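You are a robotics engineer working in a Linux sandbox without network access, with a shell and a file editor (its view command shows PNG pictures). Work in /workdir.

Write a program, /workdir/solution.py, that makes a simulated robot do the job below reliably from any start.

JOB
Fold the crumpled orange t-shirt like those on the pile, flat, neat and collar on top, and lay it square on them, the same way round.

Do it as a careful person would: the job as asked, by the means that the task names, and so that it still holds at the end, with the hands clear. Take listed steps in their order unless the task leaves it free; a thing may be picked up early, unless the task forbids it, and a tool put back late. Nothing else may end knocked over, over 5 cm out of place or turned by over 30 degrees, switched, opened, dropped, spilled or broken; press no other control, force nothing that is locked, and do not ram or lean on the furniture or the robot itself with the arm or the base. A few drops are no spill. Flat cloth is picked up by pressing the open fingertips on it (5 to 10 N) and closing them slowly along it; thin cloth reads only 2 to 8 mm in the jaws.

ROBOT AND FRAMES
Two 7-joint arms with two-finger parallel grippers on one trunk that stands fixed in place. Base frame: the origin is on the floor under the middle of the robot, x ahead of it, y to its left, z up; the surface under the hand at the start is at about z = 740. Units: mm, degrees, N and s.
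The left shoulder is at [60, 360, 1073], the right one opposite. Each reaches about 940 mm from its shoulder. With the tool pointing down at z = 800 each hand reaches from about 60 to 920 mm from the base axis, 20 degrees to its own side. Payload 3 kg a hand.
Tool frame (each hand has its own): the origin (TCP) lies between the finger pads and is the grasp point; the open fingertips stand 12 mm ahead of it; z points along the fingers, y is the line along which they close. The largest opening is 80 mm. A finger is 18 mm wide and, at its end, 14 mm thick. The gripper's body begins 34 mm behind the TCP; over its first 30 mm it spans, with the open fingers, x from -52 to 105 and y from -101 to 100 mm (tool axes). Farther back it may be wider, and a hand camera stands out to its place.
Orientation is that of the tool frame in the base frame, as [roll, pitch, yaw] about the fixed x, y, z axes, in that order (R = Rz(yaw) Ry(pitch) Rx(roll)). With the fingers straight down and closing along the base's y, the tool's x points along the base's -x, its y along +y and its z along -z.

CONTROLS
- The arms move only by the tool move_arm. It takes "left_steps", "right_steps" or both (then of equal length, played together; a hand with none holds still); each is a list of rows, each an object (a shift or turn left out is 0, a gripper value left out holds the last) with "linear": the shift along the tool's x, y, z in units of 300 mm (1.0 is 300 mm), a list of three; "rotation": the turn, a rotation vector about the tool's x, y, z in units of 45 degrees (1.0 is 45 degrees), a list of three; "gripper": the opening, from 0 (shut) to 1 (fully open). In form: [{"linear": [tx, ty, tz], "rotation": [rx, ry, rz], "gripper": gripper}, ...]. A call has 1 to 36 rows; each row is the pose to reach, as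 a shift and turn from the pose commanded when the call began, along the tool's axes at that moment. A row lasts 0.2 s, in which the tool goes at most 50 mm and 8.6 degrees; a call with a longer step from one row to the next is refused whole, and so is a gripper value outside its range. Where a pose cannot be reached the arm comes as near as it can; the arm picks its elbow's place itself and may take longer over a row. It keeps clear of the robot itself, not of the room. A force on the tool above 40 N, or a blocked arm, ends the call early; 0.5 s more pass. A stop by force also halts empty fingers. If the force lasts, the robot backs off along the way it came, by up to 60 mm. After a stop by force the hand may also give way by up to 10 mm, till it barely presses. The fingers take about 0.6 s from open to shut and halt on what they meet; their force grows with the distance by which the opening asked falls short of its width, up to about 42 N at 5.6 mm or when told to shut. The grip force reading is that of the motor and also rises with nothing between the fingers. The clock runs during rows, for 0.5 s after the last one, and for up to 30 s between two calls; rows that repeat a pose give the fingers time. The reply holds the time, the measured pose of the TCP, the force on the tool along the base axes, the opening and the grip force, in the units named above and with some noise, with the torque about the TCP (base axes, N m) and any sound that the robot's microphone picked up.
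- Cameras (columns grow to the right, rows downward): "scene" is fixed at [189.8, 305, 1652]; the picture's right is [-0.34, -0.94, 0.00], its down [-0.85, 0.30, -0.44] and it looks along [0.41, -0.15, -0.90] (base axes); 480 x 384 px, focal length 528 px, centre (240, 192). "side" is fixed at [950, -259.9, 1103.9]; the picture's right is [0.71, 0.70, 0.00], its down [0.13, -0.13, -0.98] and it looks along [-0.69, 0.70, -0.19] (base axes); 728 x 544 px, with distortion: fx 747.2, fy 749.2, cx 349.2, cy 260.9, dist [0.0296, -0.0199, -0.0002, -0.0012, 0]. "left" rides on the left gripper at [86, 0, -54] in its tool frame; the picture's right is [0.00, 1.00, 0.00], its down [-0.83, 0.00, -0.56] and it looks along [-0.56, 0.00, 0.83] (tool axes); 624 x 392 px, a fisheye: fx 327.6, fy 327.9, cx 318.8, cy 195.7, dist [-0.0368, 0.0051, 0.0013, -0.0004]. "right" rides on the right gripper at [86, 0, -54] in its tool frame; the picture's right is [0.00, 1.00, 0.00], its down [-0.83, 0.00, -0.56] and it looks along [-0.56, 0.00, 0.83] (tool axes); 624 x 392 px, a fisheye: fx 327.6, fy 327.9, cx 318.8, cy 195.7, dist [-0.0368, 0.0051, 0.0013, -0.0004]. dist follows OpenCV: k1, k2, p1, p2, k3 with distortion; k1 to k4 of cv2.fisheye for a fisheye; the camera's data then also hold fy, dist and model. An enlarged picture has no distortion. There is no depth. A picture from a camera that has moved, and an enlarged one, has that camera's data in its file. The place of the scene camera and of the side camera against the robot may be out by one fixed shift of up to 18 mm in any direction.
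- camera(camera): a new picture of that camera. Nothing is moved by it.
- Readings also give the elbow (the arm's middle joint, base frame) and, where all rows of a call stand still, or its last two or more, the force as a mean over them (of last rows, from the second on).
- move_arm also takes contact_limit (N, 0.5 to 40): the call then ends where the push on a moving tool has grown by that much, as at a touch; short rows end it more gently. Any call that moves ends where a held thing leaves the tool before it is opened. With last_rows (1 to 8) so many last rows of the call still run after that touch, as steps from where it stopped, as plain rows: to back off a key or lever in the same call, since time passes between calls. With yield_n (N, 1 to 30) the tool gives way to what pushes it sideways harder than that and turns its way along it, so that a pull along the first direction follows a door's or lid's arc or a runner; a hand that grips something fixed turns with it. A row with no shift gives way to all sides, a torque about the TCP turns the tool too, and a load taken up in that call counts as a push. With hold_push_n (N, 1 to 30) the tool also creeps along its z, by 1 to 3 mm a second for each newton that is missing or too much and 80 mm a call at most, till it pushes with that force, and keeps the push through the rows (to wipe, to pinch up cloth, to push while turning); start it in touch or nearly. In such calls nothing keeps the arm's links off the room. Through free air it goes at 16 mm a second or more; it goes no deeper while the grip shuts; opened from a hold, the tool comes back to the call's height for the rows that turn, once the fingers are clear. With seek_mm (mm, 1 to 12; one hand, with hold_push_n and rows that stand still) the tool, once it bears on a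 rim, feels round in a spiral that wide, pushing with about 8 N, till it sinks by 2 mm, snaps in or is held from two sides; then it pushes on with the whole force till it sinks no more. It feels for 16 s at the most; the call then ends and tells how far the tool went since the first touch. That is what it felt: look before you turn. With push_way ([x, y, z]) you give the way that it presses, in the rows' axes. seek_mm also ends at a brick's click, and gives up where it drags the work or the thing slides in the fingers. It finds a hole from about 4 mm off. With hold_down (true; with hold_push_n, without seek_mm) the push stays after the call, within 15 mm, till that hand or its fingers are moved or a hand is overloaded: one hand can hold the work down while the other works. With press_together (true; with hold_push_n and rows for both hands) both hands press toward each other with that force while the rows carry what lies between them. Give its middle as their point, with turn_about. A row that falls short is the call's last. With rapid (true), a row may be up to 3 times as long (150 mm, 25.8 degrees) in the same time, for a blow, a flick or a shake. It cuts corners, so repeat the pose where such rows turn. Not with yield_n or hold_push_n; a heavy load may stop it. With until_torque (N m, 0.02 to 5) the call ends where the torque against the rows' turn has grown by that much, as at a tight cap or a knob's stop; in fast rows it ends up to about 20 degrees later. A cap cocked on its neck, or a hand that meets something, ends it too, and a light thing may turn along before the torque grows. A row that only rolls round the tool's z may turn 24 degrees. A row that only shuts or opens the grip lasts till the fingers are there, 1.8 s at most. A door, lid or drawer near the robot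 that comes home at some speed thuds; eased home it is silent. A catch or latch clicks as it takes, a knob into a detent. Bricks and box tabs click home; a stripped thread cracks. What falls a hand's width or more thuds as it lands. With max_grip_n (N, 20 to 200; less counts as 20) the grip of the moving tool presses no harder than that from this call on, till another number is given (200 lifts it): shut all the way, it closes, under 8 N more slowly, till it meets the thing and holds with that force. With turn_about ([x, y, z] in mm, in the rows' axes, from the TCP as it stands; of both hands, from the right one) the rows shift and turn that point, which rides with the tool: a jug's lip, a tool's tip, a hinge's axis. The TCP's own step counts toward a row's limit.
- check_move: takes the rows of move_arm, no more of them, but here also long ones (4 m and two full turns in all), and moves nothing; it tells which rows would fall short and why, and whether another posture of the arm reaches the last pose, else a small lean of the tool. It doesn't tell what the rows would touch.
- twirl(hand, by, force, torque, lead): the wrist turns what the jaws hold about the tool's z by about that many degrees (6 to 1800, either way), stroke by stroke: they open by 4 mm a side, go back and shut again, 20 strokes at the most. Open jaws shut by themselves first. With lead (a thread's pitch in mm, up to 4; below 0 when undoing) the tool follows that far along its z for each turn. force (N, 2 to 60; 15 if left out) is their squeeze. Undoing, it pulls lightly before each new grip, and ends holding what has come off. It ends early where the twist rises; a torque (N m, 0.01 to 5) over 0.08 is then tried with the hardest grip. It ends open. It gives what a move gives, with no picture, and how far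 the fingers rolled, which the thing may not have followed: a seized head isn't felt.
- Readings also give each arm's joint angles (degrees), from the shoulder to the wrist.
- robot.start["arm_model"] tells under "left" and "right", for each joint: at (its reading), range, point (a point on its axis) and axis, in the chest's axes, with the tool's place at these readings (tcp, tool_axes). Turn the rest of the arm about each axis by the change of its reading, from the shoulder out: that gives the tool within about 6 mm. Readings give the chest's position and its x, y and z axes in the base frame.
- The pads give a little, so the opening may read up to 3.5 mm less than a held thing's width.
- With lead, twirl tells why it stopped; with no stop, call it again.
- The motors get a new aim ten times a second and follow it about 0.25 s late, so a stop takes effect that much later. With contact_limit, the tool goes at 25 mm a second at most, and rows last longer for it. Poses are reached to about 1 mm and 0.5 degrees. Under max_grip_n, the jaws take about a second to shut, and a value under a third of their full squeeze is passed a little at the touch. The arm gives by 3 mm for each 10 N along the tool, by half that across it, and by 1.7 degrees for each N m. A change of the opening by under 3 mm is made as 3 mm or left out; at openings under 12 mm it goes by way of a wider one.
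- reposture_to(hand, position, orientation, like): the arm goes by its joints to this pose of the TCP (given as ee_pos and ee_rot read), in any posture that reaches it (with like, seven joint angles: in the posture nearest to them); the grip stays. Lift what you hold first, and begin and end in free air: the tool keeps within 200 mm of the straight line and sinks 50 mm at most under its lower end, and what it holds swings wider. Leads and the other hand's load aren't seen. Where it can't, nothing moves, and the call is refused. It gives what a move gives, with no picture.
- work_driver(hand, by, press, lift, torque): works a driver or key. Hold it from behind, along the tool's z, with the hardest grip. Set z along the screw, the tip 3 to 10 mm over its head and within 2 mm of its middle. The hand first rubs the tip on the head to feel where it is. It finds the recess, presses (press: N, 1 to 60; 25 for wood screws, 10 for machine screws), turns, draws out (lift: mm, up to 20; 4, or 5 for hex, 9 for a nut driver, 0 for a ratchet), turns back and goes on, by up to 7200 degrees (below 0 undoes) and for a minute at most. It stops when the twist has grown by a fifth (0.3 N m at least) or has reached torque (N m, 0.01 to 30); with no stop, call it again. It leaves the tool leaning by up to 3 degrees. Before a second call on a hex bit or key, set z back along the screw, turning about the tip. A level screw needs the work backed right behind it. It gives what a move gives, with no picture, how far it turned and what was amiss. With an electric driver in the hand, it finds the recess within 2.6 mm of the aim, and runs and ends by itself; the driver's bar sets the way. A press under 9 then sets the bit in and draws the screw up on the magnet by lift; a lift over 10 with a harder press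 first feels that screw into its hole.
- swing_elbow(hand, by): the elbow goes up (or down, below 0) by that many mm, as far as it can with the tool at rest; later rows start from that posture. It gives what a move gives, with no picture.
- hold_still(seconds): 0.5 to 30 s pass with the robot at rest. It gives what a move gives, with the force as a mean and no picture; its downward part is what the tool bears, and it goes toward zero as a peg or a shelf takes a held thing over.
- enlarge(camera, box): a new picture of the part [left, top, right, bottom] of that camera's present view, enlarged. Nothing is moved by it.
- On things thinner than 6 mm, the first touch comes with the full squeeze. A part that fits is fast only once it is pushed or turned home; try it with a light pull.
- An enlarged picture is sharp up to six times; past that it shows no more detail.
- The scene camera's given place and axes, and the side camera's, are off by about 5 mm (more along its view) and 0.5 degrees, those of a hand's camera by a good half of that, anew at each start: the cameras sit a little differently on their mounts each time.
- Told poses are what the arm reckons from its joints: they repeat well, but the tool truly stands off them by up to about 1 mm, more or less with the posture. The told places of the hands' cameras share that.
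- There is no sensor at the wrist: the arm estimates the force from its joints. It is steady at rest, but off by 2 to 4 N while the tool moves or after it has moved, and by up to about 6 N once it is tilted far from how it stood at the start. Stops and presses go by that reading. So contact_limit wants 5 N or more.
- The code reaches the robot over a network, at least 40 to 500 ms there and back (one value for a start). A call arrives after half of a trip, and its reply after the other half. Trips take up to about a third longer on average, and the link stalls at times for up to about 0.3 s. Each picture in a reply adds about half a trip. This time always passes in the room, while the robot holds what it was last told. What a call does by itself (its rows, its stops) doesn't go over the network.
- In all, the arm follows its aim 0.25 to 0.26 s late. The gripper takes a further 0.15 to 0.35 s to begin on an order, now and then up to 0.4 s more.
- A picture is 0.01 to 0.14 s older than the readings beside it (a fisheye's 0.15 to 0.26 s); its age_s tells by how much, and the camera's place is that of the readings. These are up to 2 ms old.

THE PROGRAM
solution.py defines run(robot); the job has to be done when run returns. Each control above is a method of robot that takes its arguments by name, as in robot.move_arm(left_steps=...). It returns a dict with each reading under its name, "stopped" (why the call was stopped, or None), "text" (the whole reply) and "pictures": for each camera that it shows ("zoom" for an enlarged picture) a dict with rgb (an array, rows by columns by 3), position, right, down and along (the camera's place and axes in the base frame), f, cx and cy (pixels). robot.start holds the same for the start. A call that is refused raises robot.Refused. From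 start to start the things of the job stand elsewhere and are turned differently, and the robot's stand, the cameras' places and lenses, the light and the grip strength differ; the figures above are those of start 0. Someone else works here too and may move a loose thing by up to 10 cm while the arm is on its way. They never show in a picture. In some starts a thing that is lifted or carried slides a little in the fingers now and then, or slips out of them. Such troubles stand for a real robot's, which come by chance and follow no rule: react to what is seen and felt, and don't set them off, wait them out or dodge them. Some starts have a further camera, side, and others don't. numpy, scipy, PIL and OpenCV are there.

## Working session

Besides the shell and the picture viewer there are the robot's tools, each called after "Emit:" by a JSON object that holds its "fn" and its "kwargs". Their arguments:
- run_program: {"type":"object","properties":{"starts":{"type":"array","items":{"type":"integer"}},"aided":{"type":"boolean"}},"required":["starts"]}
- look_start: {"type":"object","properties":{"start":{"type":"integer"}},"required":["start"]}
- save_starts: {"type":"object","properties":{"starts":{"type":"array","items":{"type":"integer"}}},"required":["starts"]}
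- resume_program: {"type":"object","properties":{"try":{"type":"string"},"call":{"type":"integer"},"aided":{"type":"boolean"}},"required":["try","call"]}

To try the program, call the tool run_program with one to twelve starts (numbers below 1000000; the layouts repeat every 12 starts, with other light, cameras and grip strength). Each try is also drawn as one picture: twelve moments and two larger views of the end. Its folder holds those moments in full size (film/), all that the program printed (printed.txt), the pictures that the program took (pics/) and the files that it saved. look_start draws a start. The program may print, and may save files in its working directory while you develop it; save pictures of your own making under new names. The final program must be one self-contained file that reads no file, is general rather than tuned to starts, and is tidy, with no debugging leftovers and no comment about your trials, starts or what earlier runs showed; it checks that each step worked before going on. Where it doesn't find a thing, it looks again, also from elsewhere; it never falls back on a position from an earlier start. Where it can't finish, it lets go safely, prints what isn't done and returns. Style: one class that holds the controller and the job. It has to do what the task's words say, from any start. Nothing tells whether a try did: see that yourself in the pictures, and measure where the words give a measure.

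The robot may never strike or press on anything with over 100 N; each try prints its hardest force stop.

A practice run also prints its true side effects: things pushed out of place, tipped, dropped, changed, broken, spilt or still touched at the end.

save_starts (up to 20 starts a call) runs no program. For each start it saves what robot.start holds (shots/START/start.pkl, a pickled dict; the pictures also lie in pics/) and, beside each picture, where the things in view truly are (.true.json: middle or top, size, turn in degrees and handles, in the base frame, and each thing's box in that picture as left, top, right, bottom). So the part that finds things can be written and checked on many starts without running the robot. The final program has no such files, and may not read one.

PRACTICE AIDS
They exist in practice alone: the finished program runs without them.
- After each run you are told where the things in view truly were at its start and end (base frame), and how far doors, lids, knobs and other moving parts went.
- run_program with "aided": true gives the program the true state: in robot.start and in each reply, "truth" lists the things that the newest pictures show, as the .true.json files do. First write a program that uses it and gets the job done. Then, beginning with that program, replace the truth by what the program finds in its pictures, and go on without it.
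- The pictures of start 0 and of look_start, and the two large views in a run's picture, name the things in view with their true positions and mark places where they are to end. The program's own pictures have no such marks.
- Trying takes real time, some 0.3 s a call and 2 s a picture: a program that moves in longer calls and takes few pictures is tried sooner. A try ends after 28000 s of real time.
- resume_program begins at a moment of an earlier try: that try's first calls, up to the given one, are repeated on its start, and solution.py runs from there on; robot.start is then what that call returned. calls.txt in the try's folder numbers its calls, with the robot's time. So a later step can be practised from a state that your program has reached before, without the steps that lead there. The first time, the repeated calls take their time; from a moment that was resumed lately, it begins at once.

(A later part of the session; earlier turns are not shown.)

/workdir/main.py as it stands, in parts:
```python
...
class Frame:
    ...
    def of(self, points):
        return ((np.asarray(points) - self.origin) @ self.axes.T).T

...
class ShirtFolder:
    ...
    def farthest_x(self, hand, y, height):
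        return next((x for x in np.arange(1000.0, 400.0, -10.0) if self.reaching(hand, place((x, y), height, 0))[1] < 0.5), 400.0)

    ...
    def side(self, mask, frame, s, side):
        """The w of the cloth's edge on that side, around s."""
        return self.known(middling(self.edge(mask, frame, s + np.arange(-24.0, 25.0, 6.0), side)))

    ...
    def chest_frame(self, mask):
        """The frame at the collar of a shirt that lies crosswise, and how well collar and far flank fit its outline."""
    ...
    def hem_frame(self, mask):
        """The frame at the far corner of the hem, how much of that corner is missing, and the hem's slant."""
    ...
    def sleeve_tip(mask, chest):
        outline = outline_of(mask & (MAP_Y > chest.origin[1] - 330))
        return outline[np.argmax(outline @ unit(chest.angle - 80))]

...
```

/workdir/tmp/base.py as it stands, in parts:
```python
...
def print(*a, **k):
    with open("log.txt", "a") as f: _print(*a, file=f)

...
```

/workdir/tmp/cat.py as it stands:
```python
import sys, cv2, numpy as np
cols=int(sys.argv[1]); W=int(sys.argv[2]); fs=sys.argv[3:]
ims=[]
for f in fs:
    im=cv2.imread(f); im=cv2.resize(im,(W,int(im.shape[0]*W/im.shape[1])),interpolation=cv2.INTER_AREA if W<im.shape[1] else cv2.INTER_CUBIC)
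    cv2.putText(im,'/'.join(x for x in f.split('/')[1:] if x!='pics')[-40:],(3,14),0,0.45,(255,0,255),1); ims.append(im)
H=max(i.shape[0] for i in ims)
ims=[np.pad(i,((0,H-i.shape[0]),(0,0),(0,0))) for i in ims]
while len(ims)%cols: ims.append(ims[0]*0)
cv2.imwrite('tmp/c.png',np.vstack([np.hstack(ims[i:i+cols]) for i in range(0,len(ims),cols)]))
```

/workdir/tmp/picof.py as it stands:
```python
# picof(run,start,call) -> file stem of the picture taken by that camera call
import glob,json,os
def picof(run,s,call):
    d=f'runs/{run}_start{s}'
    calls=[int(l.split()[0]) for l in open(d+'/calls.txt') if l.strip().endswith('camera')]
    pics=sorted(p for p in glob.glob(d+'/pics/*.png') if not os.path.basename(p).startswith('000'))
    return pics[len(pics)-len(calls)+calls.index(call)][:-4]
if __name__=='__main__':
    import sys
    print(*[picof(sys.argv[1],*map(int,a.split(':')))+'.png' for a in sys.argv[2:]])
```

View /workdir/tmp/c.png

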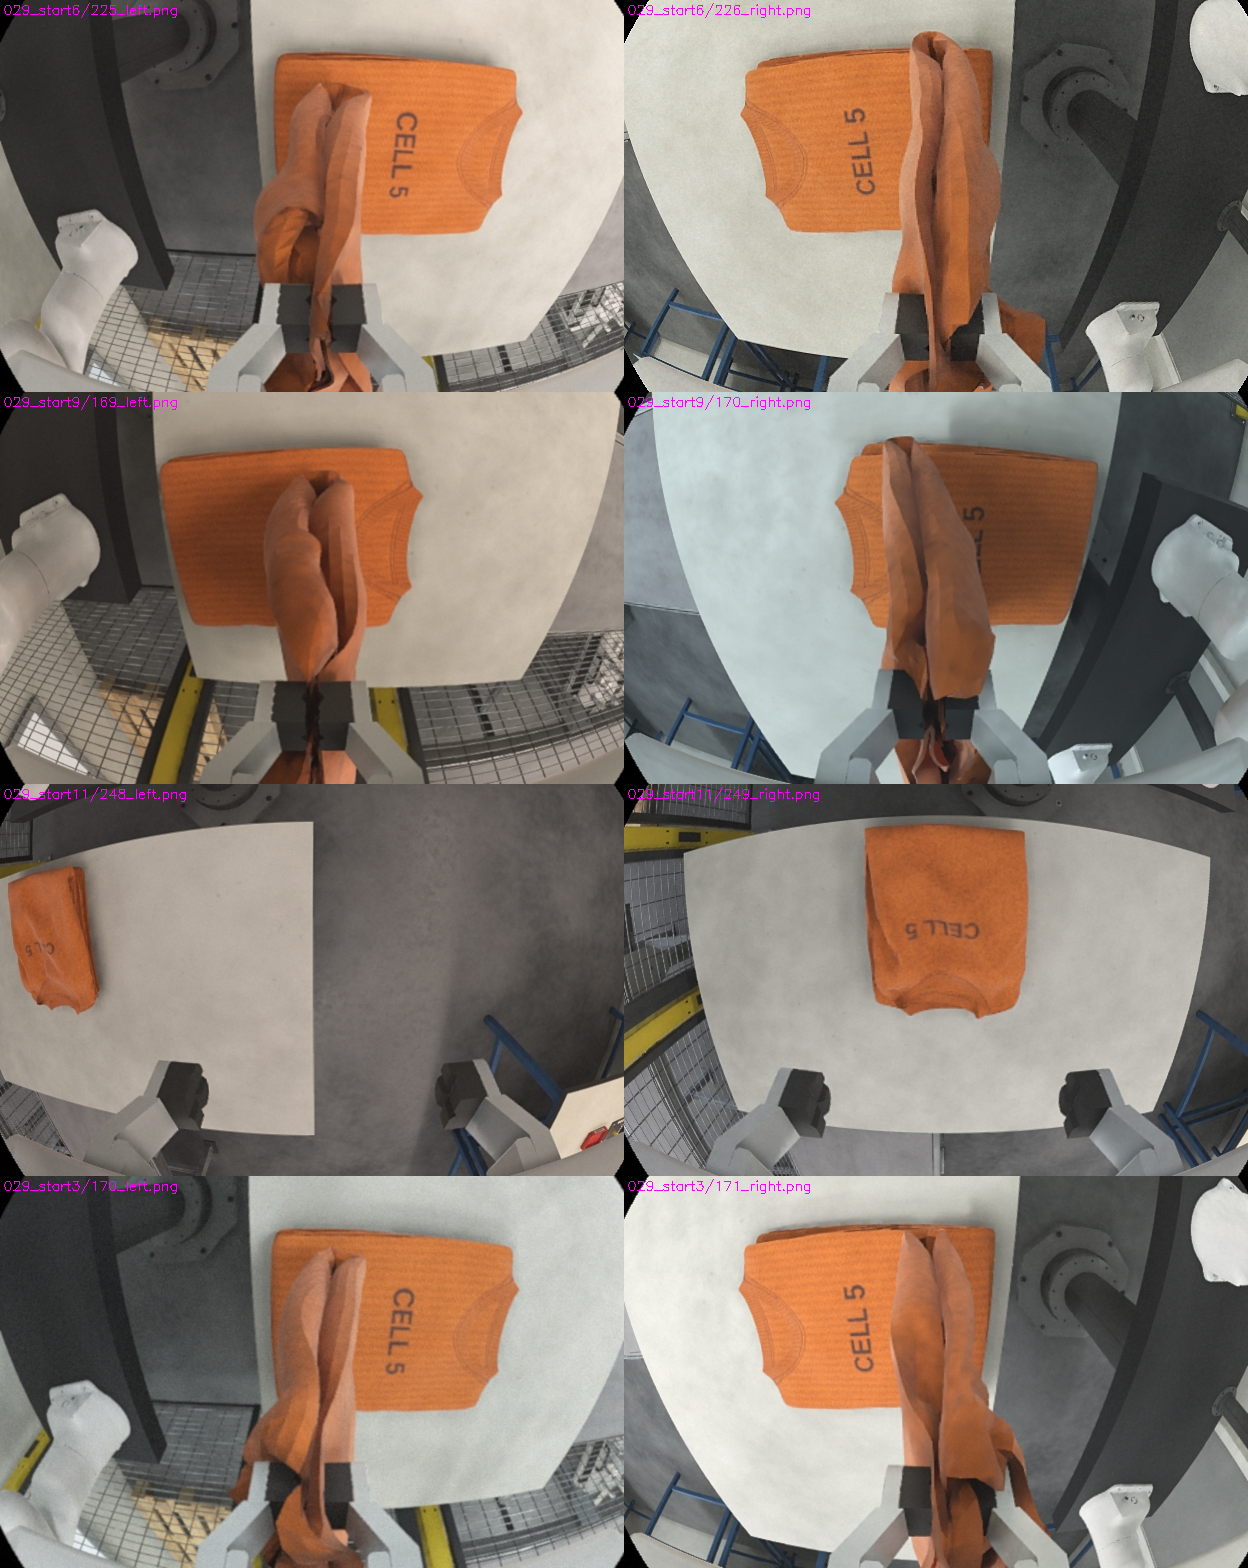

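```bash
cd /workdir && ls runs/029_start{1,2,3,5,8,9}/hands*; python tmp/cat.py 2 900 runs/029_start3/hands09.png runs/029_start5/hands1[1-3].png runs/029_start9/hands09.png runs/029_start2/hands09.png runs/029_start8/hands12.png runs/029_start6/hands12.png runs/029_start11/hands11.png; cp tmp/c.png tmp/c1.png; grep -n "camera" runs/029_start1/calls.txt | cut -d' ' -f1,2 | sed -n 28,50p | tr '\n' ';'; awk '/^STEP lay_on/{p=1} p' runs/029_start1/log.txt | cut -c1-200 | sed -n 10,40p
```

```text
runs/029_start1/hands08.png
runs/029_start1/hands09.png
runs/029_start1/hands10.png
runs/029_start2/hands08.png
runs/029_start2/hands09.png
runs/029_start3/hands08.png
runs/029_start3/hands09.png
runs/029_start5/hands10.png
runs/029_start5/hands11.png
runs/029_start8/hands11.png
runs/029_start8/hands12.png
runs/029_start9/hands08.png
runs/029_start9/hands09.png
95:95 190.0;99:99 197.6;100:100 197.8;108:108 207.4;113:113 219.6;114:114 219.8;116:116 222.6;117:117 222.8;121:121 233.8;125:125 240.8;126:126 241.0;128:128 247.7;129:129 248.0;137:137 260.9;138:138 261.1;139:139 261.4;140:140 261.6;145:145 275.4;146:146 275.7;147:147 275.8;150:150 283.5;156:156 298.5;157:157 298.7;  #124 t=240.7 (1921) l[480,380,1292] F[0,1,-1] o80.1 j[20,97,110,-6] r[491,-295,1292] F[1,0,0] o79.4 j[-2,94,110,9]
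pile [ 524.5 -295.8] 0.4 [354.  278.3]
map 8 after call 126 785.0 own [[592, 354, 748], [468, 324, 747], [601, 250, 745], [487, 228, 755]] neck [536.0, 356.0, 742.0] cor [[659, 42, 761], [669, 348, 749], [396, 349, 749], [391, 44, 758]] {T
packet [527.8  34.7] 89.1 349.0 277.7 0.4
corners [ 324. -113.] [326. 113.]
  #127 t=247.6 (1928) l[646,338,848] F[-1,1,1] o59.8 j[22,119,37,-173] r[420,342,847] F[0,2,3] o59.5 j[14,57,63,80]
share left 6.4 1968
share right 5.8 1964
  #130 t=249.2 (1934) l[646,338,788] F[0,1,1] o59.8 j[19,117,31,-171] r[420,342,788] F[0,2,1] o59.5 j[13,54,60,81]
  #131 t=252.9 (1969) l[646,338,760] F[1,1,2] o59.8 j[18,116,28,-170] r[420,342,758] F[0,1,3] o59.5 j[12,50,59,81]
  #132 t=254.3 (1987) l[646,338,759] F[0,1,3] o59.8 j[18,116,28,-170] r[420,342,758] F[-1,1,2] o59.5 j[12,51,59,81]
dip left 3.2
dip right 1.3
  #133 t=255.2 (1999) l[647,338,758] F[0,2,7] o60.2 j[19,116,28,-171] r[420,342,758] F[0,2,4] o59.5 j[12,52,58,82]
  #134 t=258.2 (2049) l[647,327,759] F[0,4,8] o6.6 j[19,116,27,-170] r[420,330,759] F[1,5,7] o5.6 j[12,59,54,83]
  #135 t=259.0 (2062) l[647,327,759] F[0,4,8] o6.6 j[19,116,27,-170] r[420,330,759] F[1,5,7] o5.6 j[12,59,54,83]
  #136 t=260.7 (2088) l[646,265,860] F[-1,2,0] o5.9 j[22,99,67,-165] r[417,269,862] F[0,2,1] o5.2 j[18,86,49,78]
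share left 23.5 153
share right 0.0 154
swing
  #141 t=263.1 (2122) l[646,266,861] F[-1,2,-1] o5.9 j[22,99,68,-165] r[416,269,861] F[2,2,0] o5.2 j[7,87,47,72] !! ['right hand SHORT: row 1']
  #142 t=269.1 (2195) l[559,202,1099] F[0,2,0] o5.9 j[23,120,65,-74] r[562,-26,1101] F[0,-1,0] o5.2 j[-2,104,68,-57]
  #143 t=272.9 (2237) l[510,-181,1110] F[1,2,-2] o5.9 j[34,71,82,-30] r[511,-410,1115] F[0,1,1] o5.2 j[-24,131,67,-90]
  #144 t=275.3 (2270) l[509,-182,1110] F[0,1,0] o5.9 j[34,72,82,-30] r[511,-409,1115] F[2,1,0] o5.2 j[26,131,67,-104]
recheck [ 4.5 -3.2] -0.4 290.0
  #148 t=279.1 (2341) l[302,-183,1106] F[1,0,1] o5.6 j[44,94,83,-26] r[303,-411,1111] F[0,0,-2] o4.9 j[20,146,98,-111]
  #149 t=283.4 (2400) l[571,-178,806] F[-1,0,0] o5.9 j[22,74,54,-32] r[573,-408,813] F[-1,1,1] o5.2 j[23,133,26,-80]
  #151 t=289.3 (2480) l[572,-178,806] F[0,0,0] o39.9 j[22,74,54,-32] r[573,-409,812] F[0,1,0] o40.2 j[23,133,26,-80]
  #152 t=291.3 (2501) l[634,-178,886] F[0,3,0] o39.9 j[22,53,70,-39] r[636,-408,893] F[0,0,1] o40.2 j[27,121,41,-85]
  #153 t=292.6 (2502) l[634,-179,974] F[-1,2,1] o39.9 j[22,46,79,-40] r[636,-408,981] F[0,0,1] o40.2 j[30,118,51,-90]
  #154 t=296.2 (2506) l[480,376,1291] F[0,1,-1] o79.8 j[6,98,110,-3] r[494,-296,1293] F[1,0,2] o80.1 j[36,94,110,2]
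```

View /workdir/tmp/c1.png

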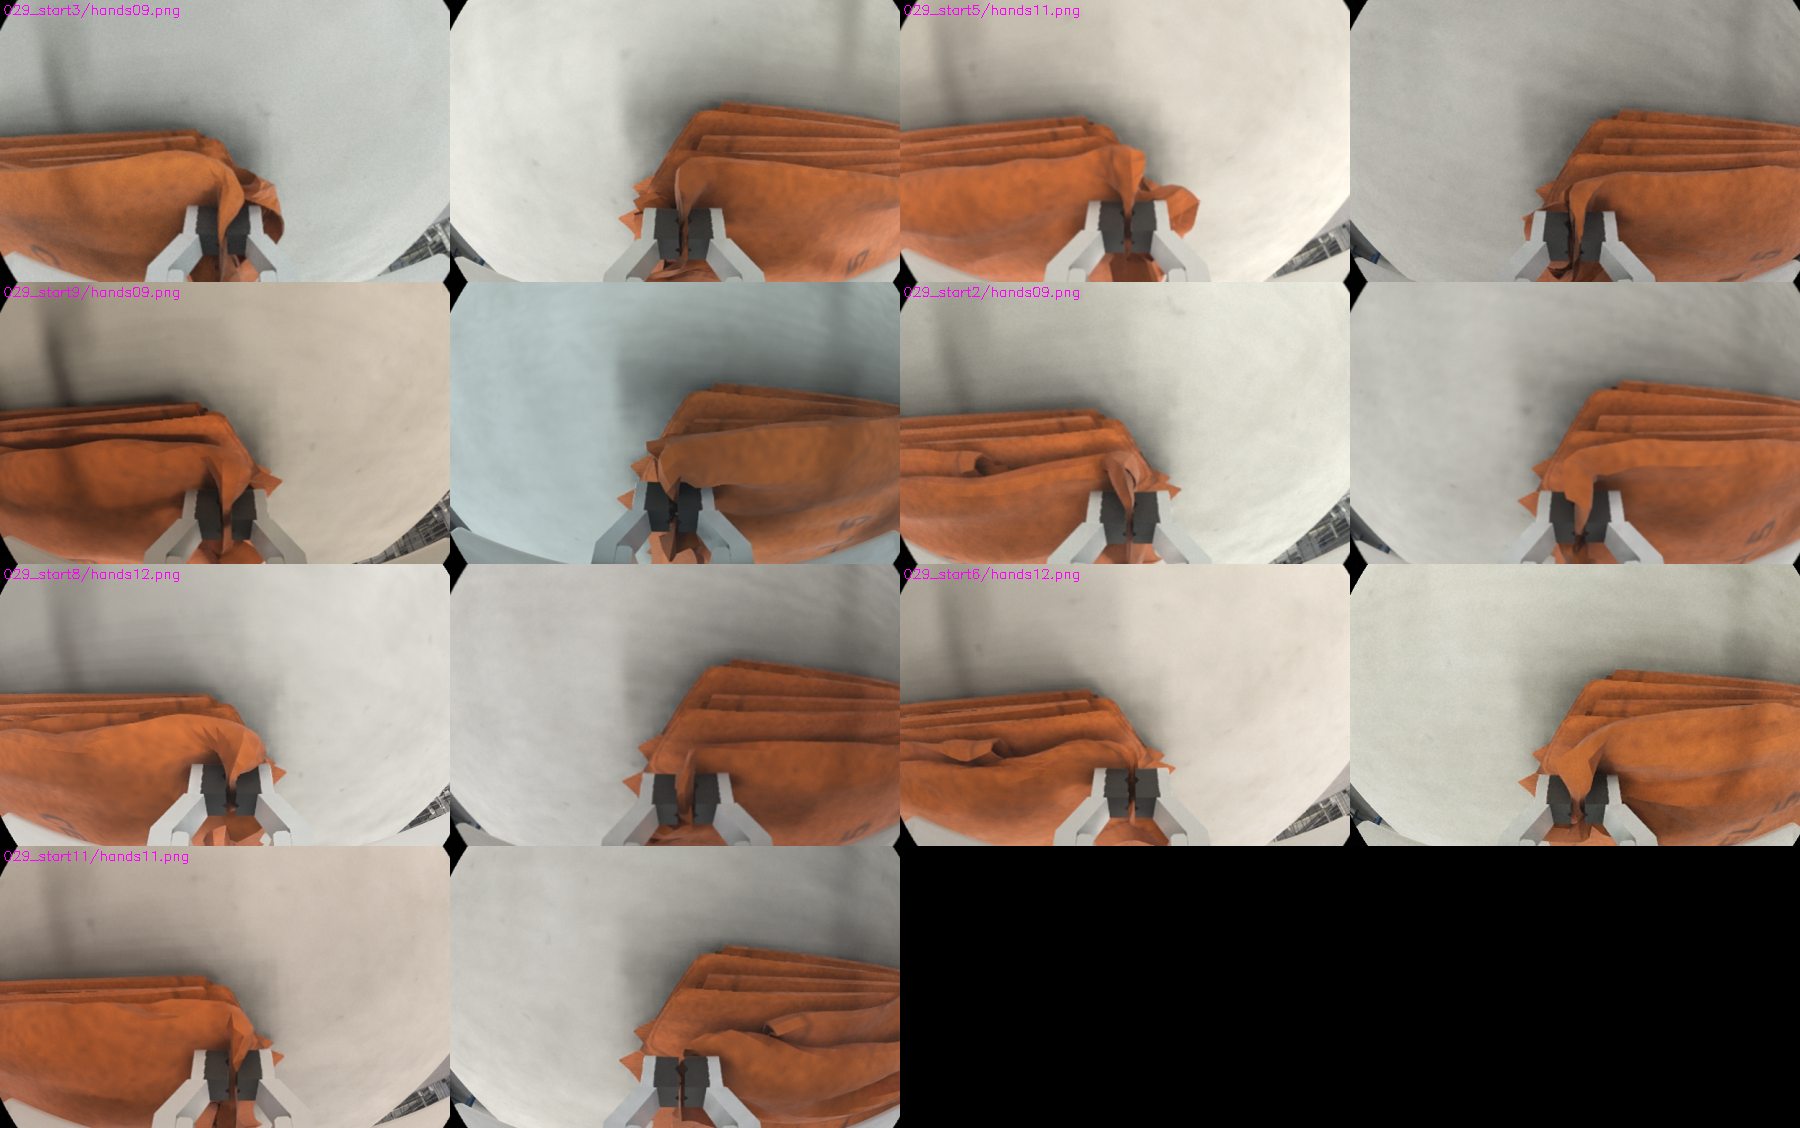

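```bash
cd /workdir && F=$(python tmp/picof.py 029 1:128 1:129 1:137 1:138 1:146 1:147 2:128 2:129 3:130 3:131 9:128 9:129 2>/dev/null || python tmp/picof.py 029 1:128 1:129 1:137 1:138 1:146 1:147 3:130 3:131 9:128 9:129 6:181 6:182); python tmp/cat.py 4 450 $F; cp tmp/c.png tmp/c1.png; python tmp/grid.py 029 4,0 3,4,5,6,7,8,9,10; grep -E "^(STEP|lay flaws|strip flaws|SETBACK)" runs/029_start4/log.txt runs/029_start0/log.txt | cut -c14-200
```

```text
t4/log.txt:STEP spread_out 0 False
t4/log.txt:STEP fold_near_side 0 False
t4/log.txt:lay flaws [0.6 1.4 1.6 1.5 0.1 0.2 2.4]
t4/log.txt:STEP fold_near_side 1 True
t4/log.txt:STEP fold_near_side 2 False
t4/log.txt:lay flaws [0.6 1.  0.3 0.4 1.3 0.4 0.9]
t4/log.txt:STEP fold_far_side 3 True
t4/log.txt:strip flaws [0.3 1.7 1.4] [[-9, -5, -6, -7, -4, -1, -2, -3, -6, -11, -10, -21], [3, 0, -2, -5, -11, -14, -12, -11, -6, 0, 9, 1]]
t4/log.txt:STEP fold_near_side 3 True
t4/log.txt:STEP fold_near_side 4 False
t4/log.txt:lay flaws [ 0.2  0.4  0.1  3.8  0.3  1.9 -0.2]
t4/log.txt:STEP fold_near_side 5 True
t4/log.txt:STEP fold_near_side 6 False
t0/log.txt:STEP spread_out 0 False
t0/log.txt:STEP fold_near_side 0 False
t0/log.txt:lay flaws [0.6 0.8 1.4 0.1 0.4 0.2 0.7]
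t0/log.txt:STEP fold_near_side 1 True
t0/log.txt:STEP fold_near_side 2 False
t0/log.txt:lay flaws [1.1 1.2 2.3 0.7 1.  0.1 1. ]
t0/log.txt:STEP fold_near_side 3 True
t0/log.txt:STEP fold_near_side 4 False
t0/log.txt:lay flaws [1.3 1.2 1.1 0.2 0.6 0.3 1.6]
t0/log.txt:STEP fold_far_side 5 True
t0/log.txt:strip flaws [0.8 1.4 1.3] [[1, 0, -3, -4, 2, 5, 5, 2, 0, -3, -7, -12], [-4, 1, 5, 2, -2, -7, -9, -12, -5, 19, 15, -9]]
t0/log.txt:STEP fold_in_half 5 True
t0/log.txt:STEP lay_on_pile 5 True
t0/log.txt:SETBACK the shirt lies out of reach
```

View /workdir/tmp/c1.png

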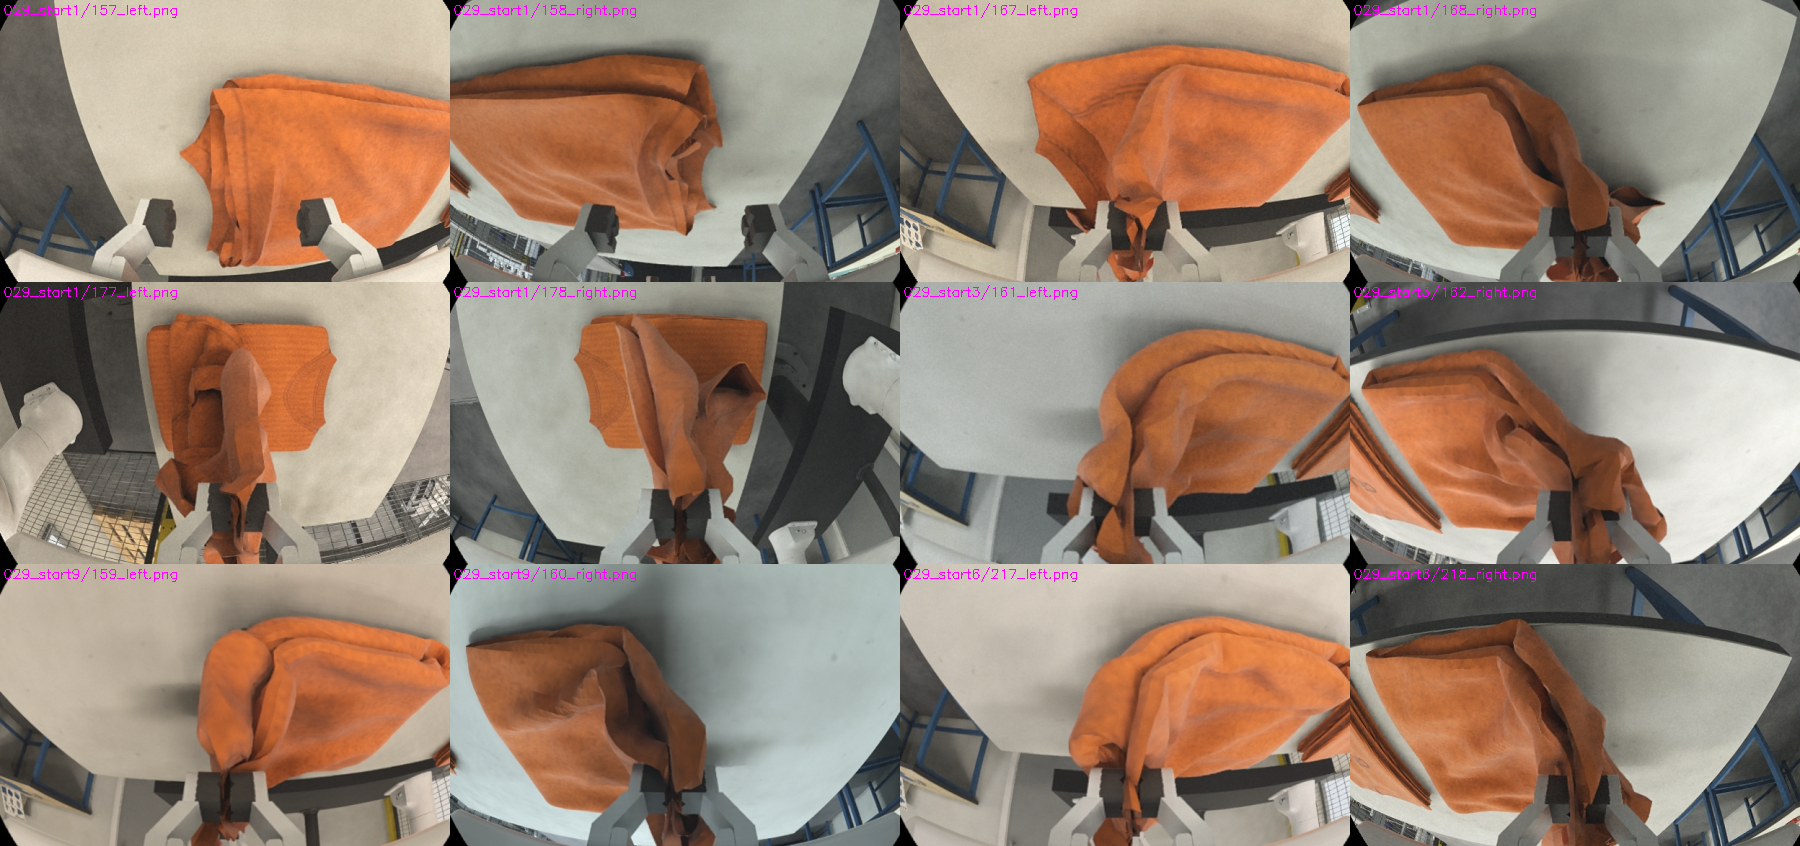

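View /workdir/tmp/c.png

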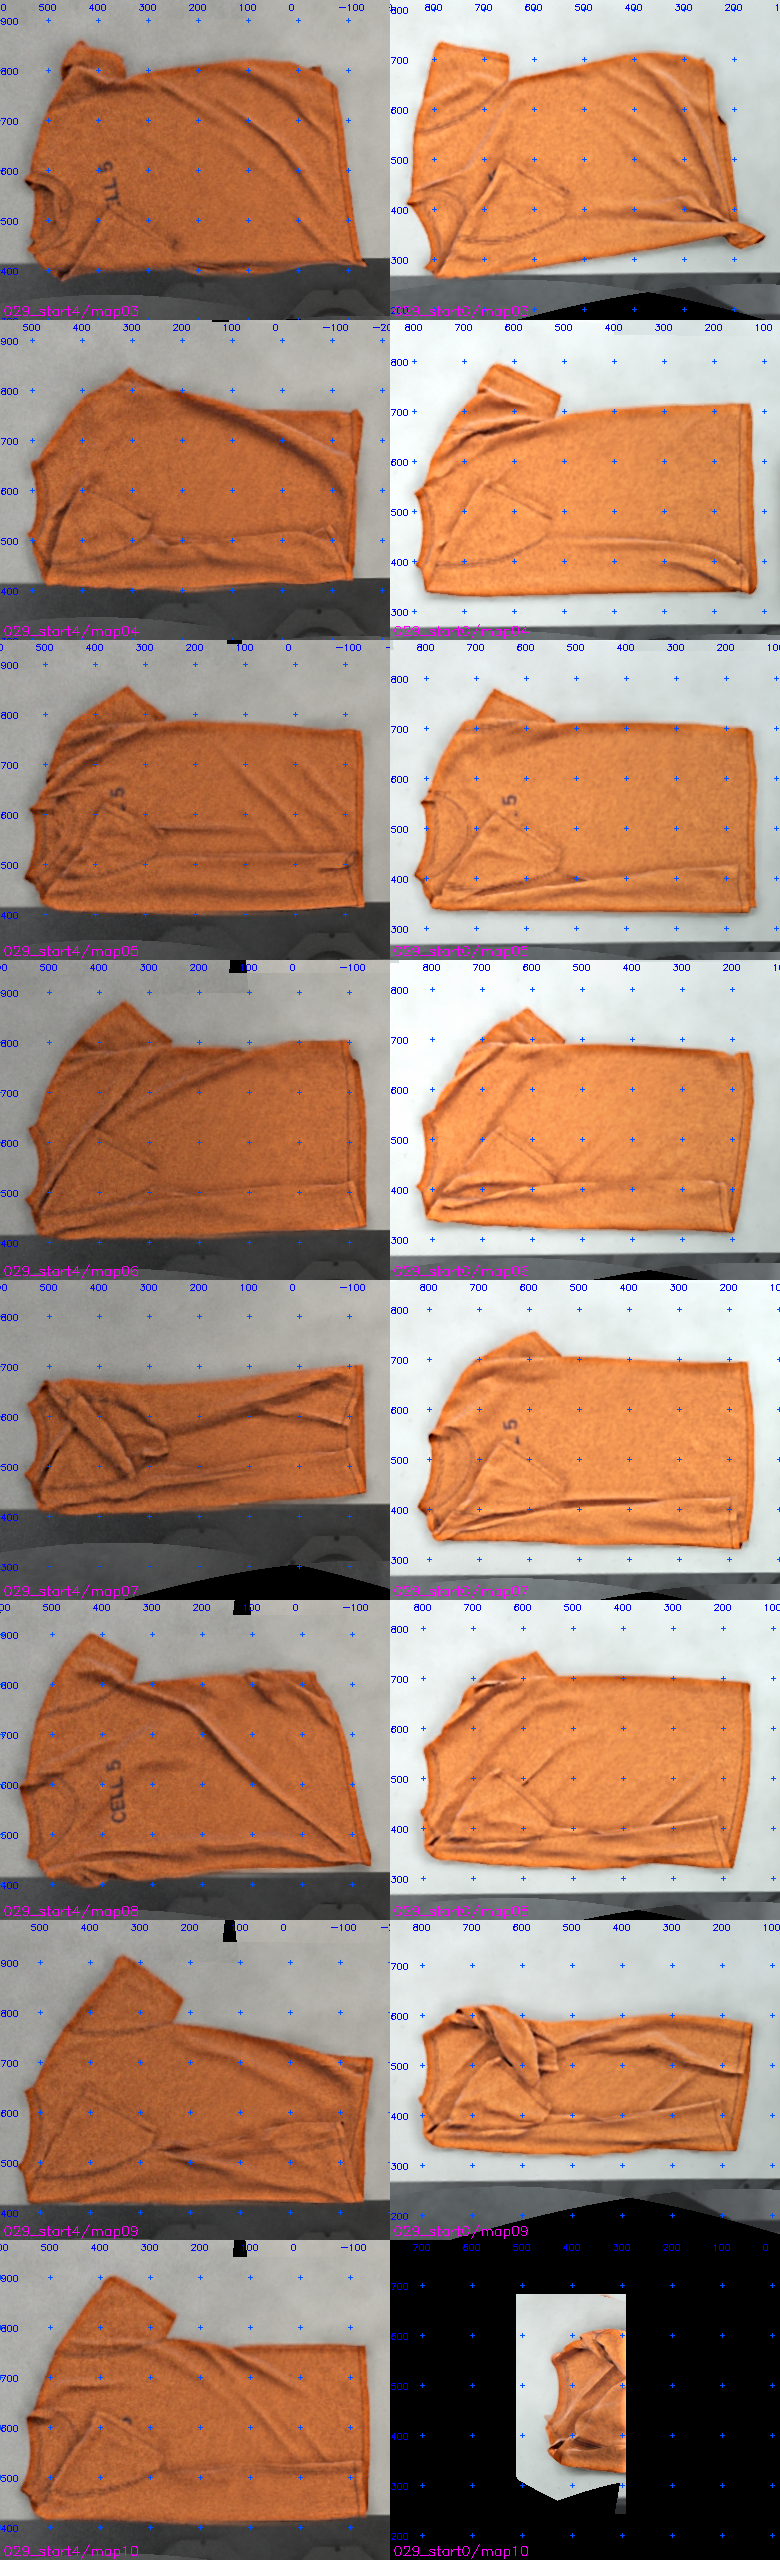

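```bash
cd /workdir && cat > tmp/fliptab.py <<'E'
import sys,re,cv2,numpy as np
sys.path.insert(0,'.')
from main import *
np.set_printoptions(precision=1,suppress=True,legacy="1.25")
run=sys.argv[1]
f=ShirtFolder.__new__(ShirtFolder); f.right_edge=-1e9
for s in sys.argv[2].split(','):
    d=f'runs/{run}_start{s}'; L=open(d+'/log.txt').read().split('\n'); step=None; n=0
    for l in L:
        if l.startswith('work'): work=np.array([float(x) for x in re.findall(r'-?[\d.]+',l)])
        if l.startswith('STEP'): step=l.split()[1]; moves=[]
        if l.startswith('  #') and step: moves.append(l)
        if l.startswith('map') and step=='fold_near_side':
            k=int(l.split()[1]); m=cv2.imread(f'{d}/map{k:02d}.png',-1)[...,3]==255; n+=1
            chest,c,fl=f.chest_frame(m); hem,miss,sl=f.hem_frame(m); tip=f.sleeve_tip(m,chest)
            held=[x for x in moves if max(float(o) for o in re.findall(r' o([\d.]+)',x))<12]
            top=max(held,key=lambda x:eval(re.search(r'l(\[.*?\])',x)[1])[2])
            print(f's{s} m{k} f{n} work',np.int32(work),'top',re.findall(r'[lr]\[.*?\]',top),re.findall(r' o([\d.]+)',top),'far',f.farthest_x('left',work[1]+633,543)-work[0].round(),f.farthest_x('right',work[1]+15,466)-work[0].round(),
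                  '| tipx %d tipw %d tips %d near %d hemw %d ang %d col %.2f flank %.2f miss %d slant %.1f'%(tip[0]-work[0],-chest.of(tip)[1],chest.of(tip)[0],f.side(m,chest,-90,1),f.side(m,hem,70,1),chest.angle,c,fl,miss,sl))
            step=None
E
python tmp/fliptab.py 029 0,1,2,3,4,5,6,7,8,9,10,11 | tr -d "'"
```

```text
s0 m4 f1 work [478 132] top [l[865,763,1295], r[791,146,1218]] [3.7, 4.2] far 391.0 351.0 | tipx 315 tipw 340 tips -157 near 124 hemw 374 ang 88 col 0.82 flank 0.57 miss 6 slant 1.1
s0 m5 f2 work [478 132] top [l[865,761,1296], r[791,145,1219]] [4.2, 3.9] far 392.0 352.0 | tipx 299 tipw 301 tips -140 near 143 hemw 373 ang 87 col 0.89 flank 0.37 miss 11 slant -1.9
s0 m6 f3 work [478 132] top [l[866,761,1296], r[790,147,1220]] [3.7, 3.4] far 392.0 352.0 | tipx 281 tipw 328 tips -170 near 114 hemw 360 ang 81 col 0.67 flank 0.36 miss 14 slant 0.5
s0 m7 f4 work [478 132] top [l[867,762,1295], r[791,146,1220]] [4.2, 3.6] far 392.0 352.0 | tipx 275 tipw 298 tips -184 near 134 hemw 368 ang 82 col 0.84 flank 0.24 miss 5 slant -4.8
s0 m8 f5 work [477 133] top [l[866,759,1296], r[790,146,1220]] [4.1, 4.1] far 392.0 342.0 | tipx 274 tipw 312 tips -184 near 127 hemw 375 ang 79 col 0.61 flank 0.33 miss 7 slant -1.7
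s1 m4 f1 work [ 530 -216] top [l[933,418,1296], r[845,-200,1218]] [3.8, 3.8] far 430.0 430.0 | tipx 342 tipw 359 tips -167 near 131 hemw 366 ang 87 col 0.87 flank 0.65 miss 1 slant 0.8
s2 m4 f1 work [ 530 -173] top [l[938,455,1293], r[843,-157,1217]] [3.3, 3.7] far 430.0 430.0 | tipx 352 tipw 356 tips -166 near 140 hemw 376 ang 88 col 0.96 flank 0.69 miss 3 slant 0.7
s3 m4 f1 work [ 568 -116] top [l[944,515,1298], r[883,-100,1218]] [3.1, 3.8] far 382.0 372.0 | tipx 346 tipw 358 tips -166 near 137 hemw 365 ang 88 col 0.91 flank 0.88 miss 2 slant 1.9
s4 m4 f1 work [ 566 -129] top [l[944,500,1295], r[882,-109,1218]] [4.2, 4.2] far 384.0 374.0 | tipx 278 tipw 287 tips -182 near 157 hemw 345 ang 85 col 0.82 flank 0.21 miss 2 slant -0.8
s4 m5 f2 work [ 566 -129] top [l[944,501,1296], r[882,-110,1218]] [4.2, 4.6] far 384.0 374.0 | tipx 290 tipw 316 tips -202 near 131 hemw 362 ang 91 col 0.60 flank 0.46 miss 5 slant -3.8
s4 m6 f3 work [ 566 -129] top [l[944,503,1296], r[882,-112,1217]] [4.0, 3.4] far 384.0 374.0 | tipx 316 tipw 334 tips -193 near 142 hemw 379 ang 90 col 0.81 flank 0.46 miss 18 slant -1.9
s4 m8 f4 work [ 566 -129] top [l[945,502,1294], r[878,-116,1217]] [4.0, 2.3] far 384.0 374.0 | tipx 334 tipw 356 tips -190 near 136 hemw 394 ang 99 col 0.53 flank 0.78 miss 14 slant -15.2
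s4 m9 f5 work [ 566 -129] top [l[945,501,1295], r[879,-114,1218]] [4.0, 4.0] far 384.0 374.0 | tipx 346 tipw 365 tips -164 near 138 hemw 303 ang 84 col 0.93 flank 0.80 miss 4 slant -9.3
s4 m10 f6 work [ 566 -129] top [l[945,503,1295], r[881,-114,1216]] [4.2, 3.8] far 384.0 374.0 | tipx 336 tipw 360 tips -161 near 131 hemw 352 ang 87 col 0.77 flank 0.77 miss 8 slant -1.8
s5 m4 f1 work [ 568 -172] top [l[955,456,1294], r[881,-153,1219]] [3.3, 3.3] far 392.0 382.0 | tipx 326 tipw 353 tips -184 near 130 hemw 351 ang 84 col 0.88 flank 0.64 miss 4 slant 2.8
s5 m5 f2 work [ 568 -172] top [l[956,459,1294], r[883,-158,1218]] [3.6, 3.6] far 392.0 382.0 | tipx 330 tipw 342 tips -163 near 133 hemw 370 ang 90 col 0.82 flank 0.61 miss 5 slant -4.3
s5 m6 f3 work [ 568 -172] top [l[956,460,1293], r[882,-154,1216]] [3.9, 3.3] far 392.0 382.0 | tipx 330 tipw 351 tips -158 near 135 hemw 376 ang 85 col 0.76 flank 0.61 miss 8 slant -0.8
s6 m4 f1 work [ 566 -168] top [l[954,462,1294], r[879,-153,1218]] [3.6, 3.1] far 394.0 384.0 | tipx 338 tipw 356 tips -163 near 133 hemw 382 ang 90 col 0.85 flank 0.81 miss 1 slant 4.0
s6 m6 f2 work [ 566 -168] top [l[956,464,1294], r[878,-153,1217]] [3.6, 4.2] far 394.0 384.0 | tipx 320 tipw 348 tips -157 near 131 hemw 349 ang 90 col 0.84 flank 0.64 miss 2 slant -0.7
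s6 m7 f3 work [ 566 -168] top [l[955,465,1295], r[879,-150,1218]] [3.6, 3.9] far 394.0 384.0 | tipx 318 tipw 345 tips -159 near 131 hemw 379 ang 85 col 0.80 flank 0.47 miss 9 slant 2.7
s7 m4 f1 work [ 530 -164] top [l[937,467,1294], r[844,-149,1216]] [4.6, 4.2] far 430.0 420.0 | tipx 340 tipw 354 tips -180 near 134 hemw 379 ang 88 col 0.82 flank 0.66 miss 7 slant 1.7
s8 m4 f1 work [568 -13] top [l[917,615,1293], r[881,4,1218]] [3.9, 3.9] far 352.0 332.0 | tipx 318 tipw 336 tips -144 near 133 hemw 364 ang 87 col 0.88 flank 0.67 miss 2 slant 1.7
s8 m6 f2 work [568 -13] top [l[915,617,1294], r[879,2,1218]] [4.4, 4.4] far 352.0 332.0 | tipx 326 tipw 364 tips -185 near 119 hemw 371 ang 96 col 0.78 flank 0.80 miss 1 slant -2.9
s8 m7 f3 work [568 -13] top [l[916,618,1294], r[881,2,1217]] [4.2, 4.2] far 352.0 332.0 | tipx 320 tipw 330 tips -155 near 138 hemw 375 ang 88 col 0.84 flank 0.57 miss 4 slant -1.8
s9 m4 f1 work [ 530 -170] top [l[935,460,1295], r[844,-154,1218]] [3.6, 3.6] far 430.0 420.0 | tipx 332 tipw 349 tips -163 near 134 hemw 367 ang 85 col 0.85 flank 0.53 miss 4 slant 1.9
s10 m4 f1 work [476 134] top [l[855,764,1296], r[791,151,1217]] [3.2, 3.6] far 393.0 343.0 | tipx 337 tipw 342 tips -173 near 146 hemw 372 ang 85 col 0.87 flank 0.45 miss 4 slant 2.9
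s11 m4 f1 work [ 530 -294] top [l[936,334,1297], r[843,-274,1218]] [3.2, 4.8] far 430.0 440.0 | tipx 336 tipw 346 tips -165 near 154 hemw 368 ang 85 col 0.85 flank 0.63 miss 5 slant 1.6
s11 m5 f2 work [ 530 -294] top [l[935,336,1296], r[843,-276,1218]] [3.2, 4.1] far 430.0 440.0 | tipx 340 tipw 348 tips -174 near 140 hemw 368 ang 88 col 0.89 flank 0.69 miss 6 slant -3.8
s11 m6 f3 work [ 530 -294] top [l[938,337,1294], r[845,-279,1218]] [4.9, 4.1] far 430.0 440.0 | tipx 338 tipw 356 tips -184 near 130 hemw 374 ang 88 col 0.84 flank 0.62 miss 3 slant -2.2
```

```bash
cd /workdir && python tmp/cat.py 4 450 runs/029_start0/snap0[3456]_1.png runs/029_start10/snap03_1.png runs/029_start4/snap0[345]_1.png runs/029_start2/snap03_1.png runs/029_start8/snap0[36]_1.png runs/029_start3/snap03_1.png
```

```text
(no output)
```

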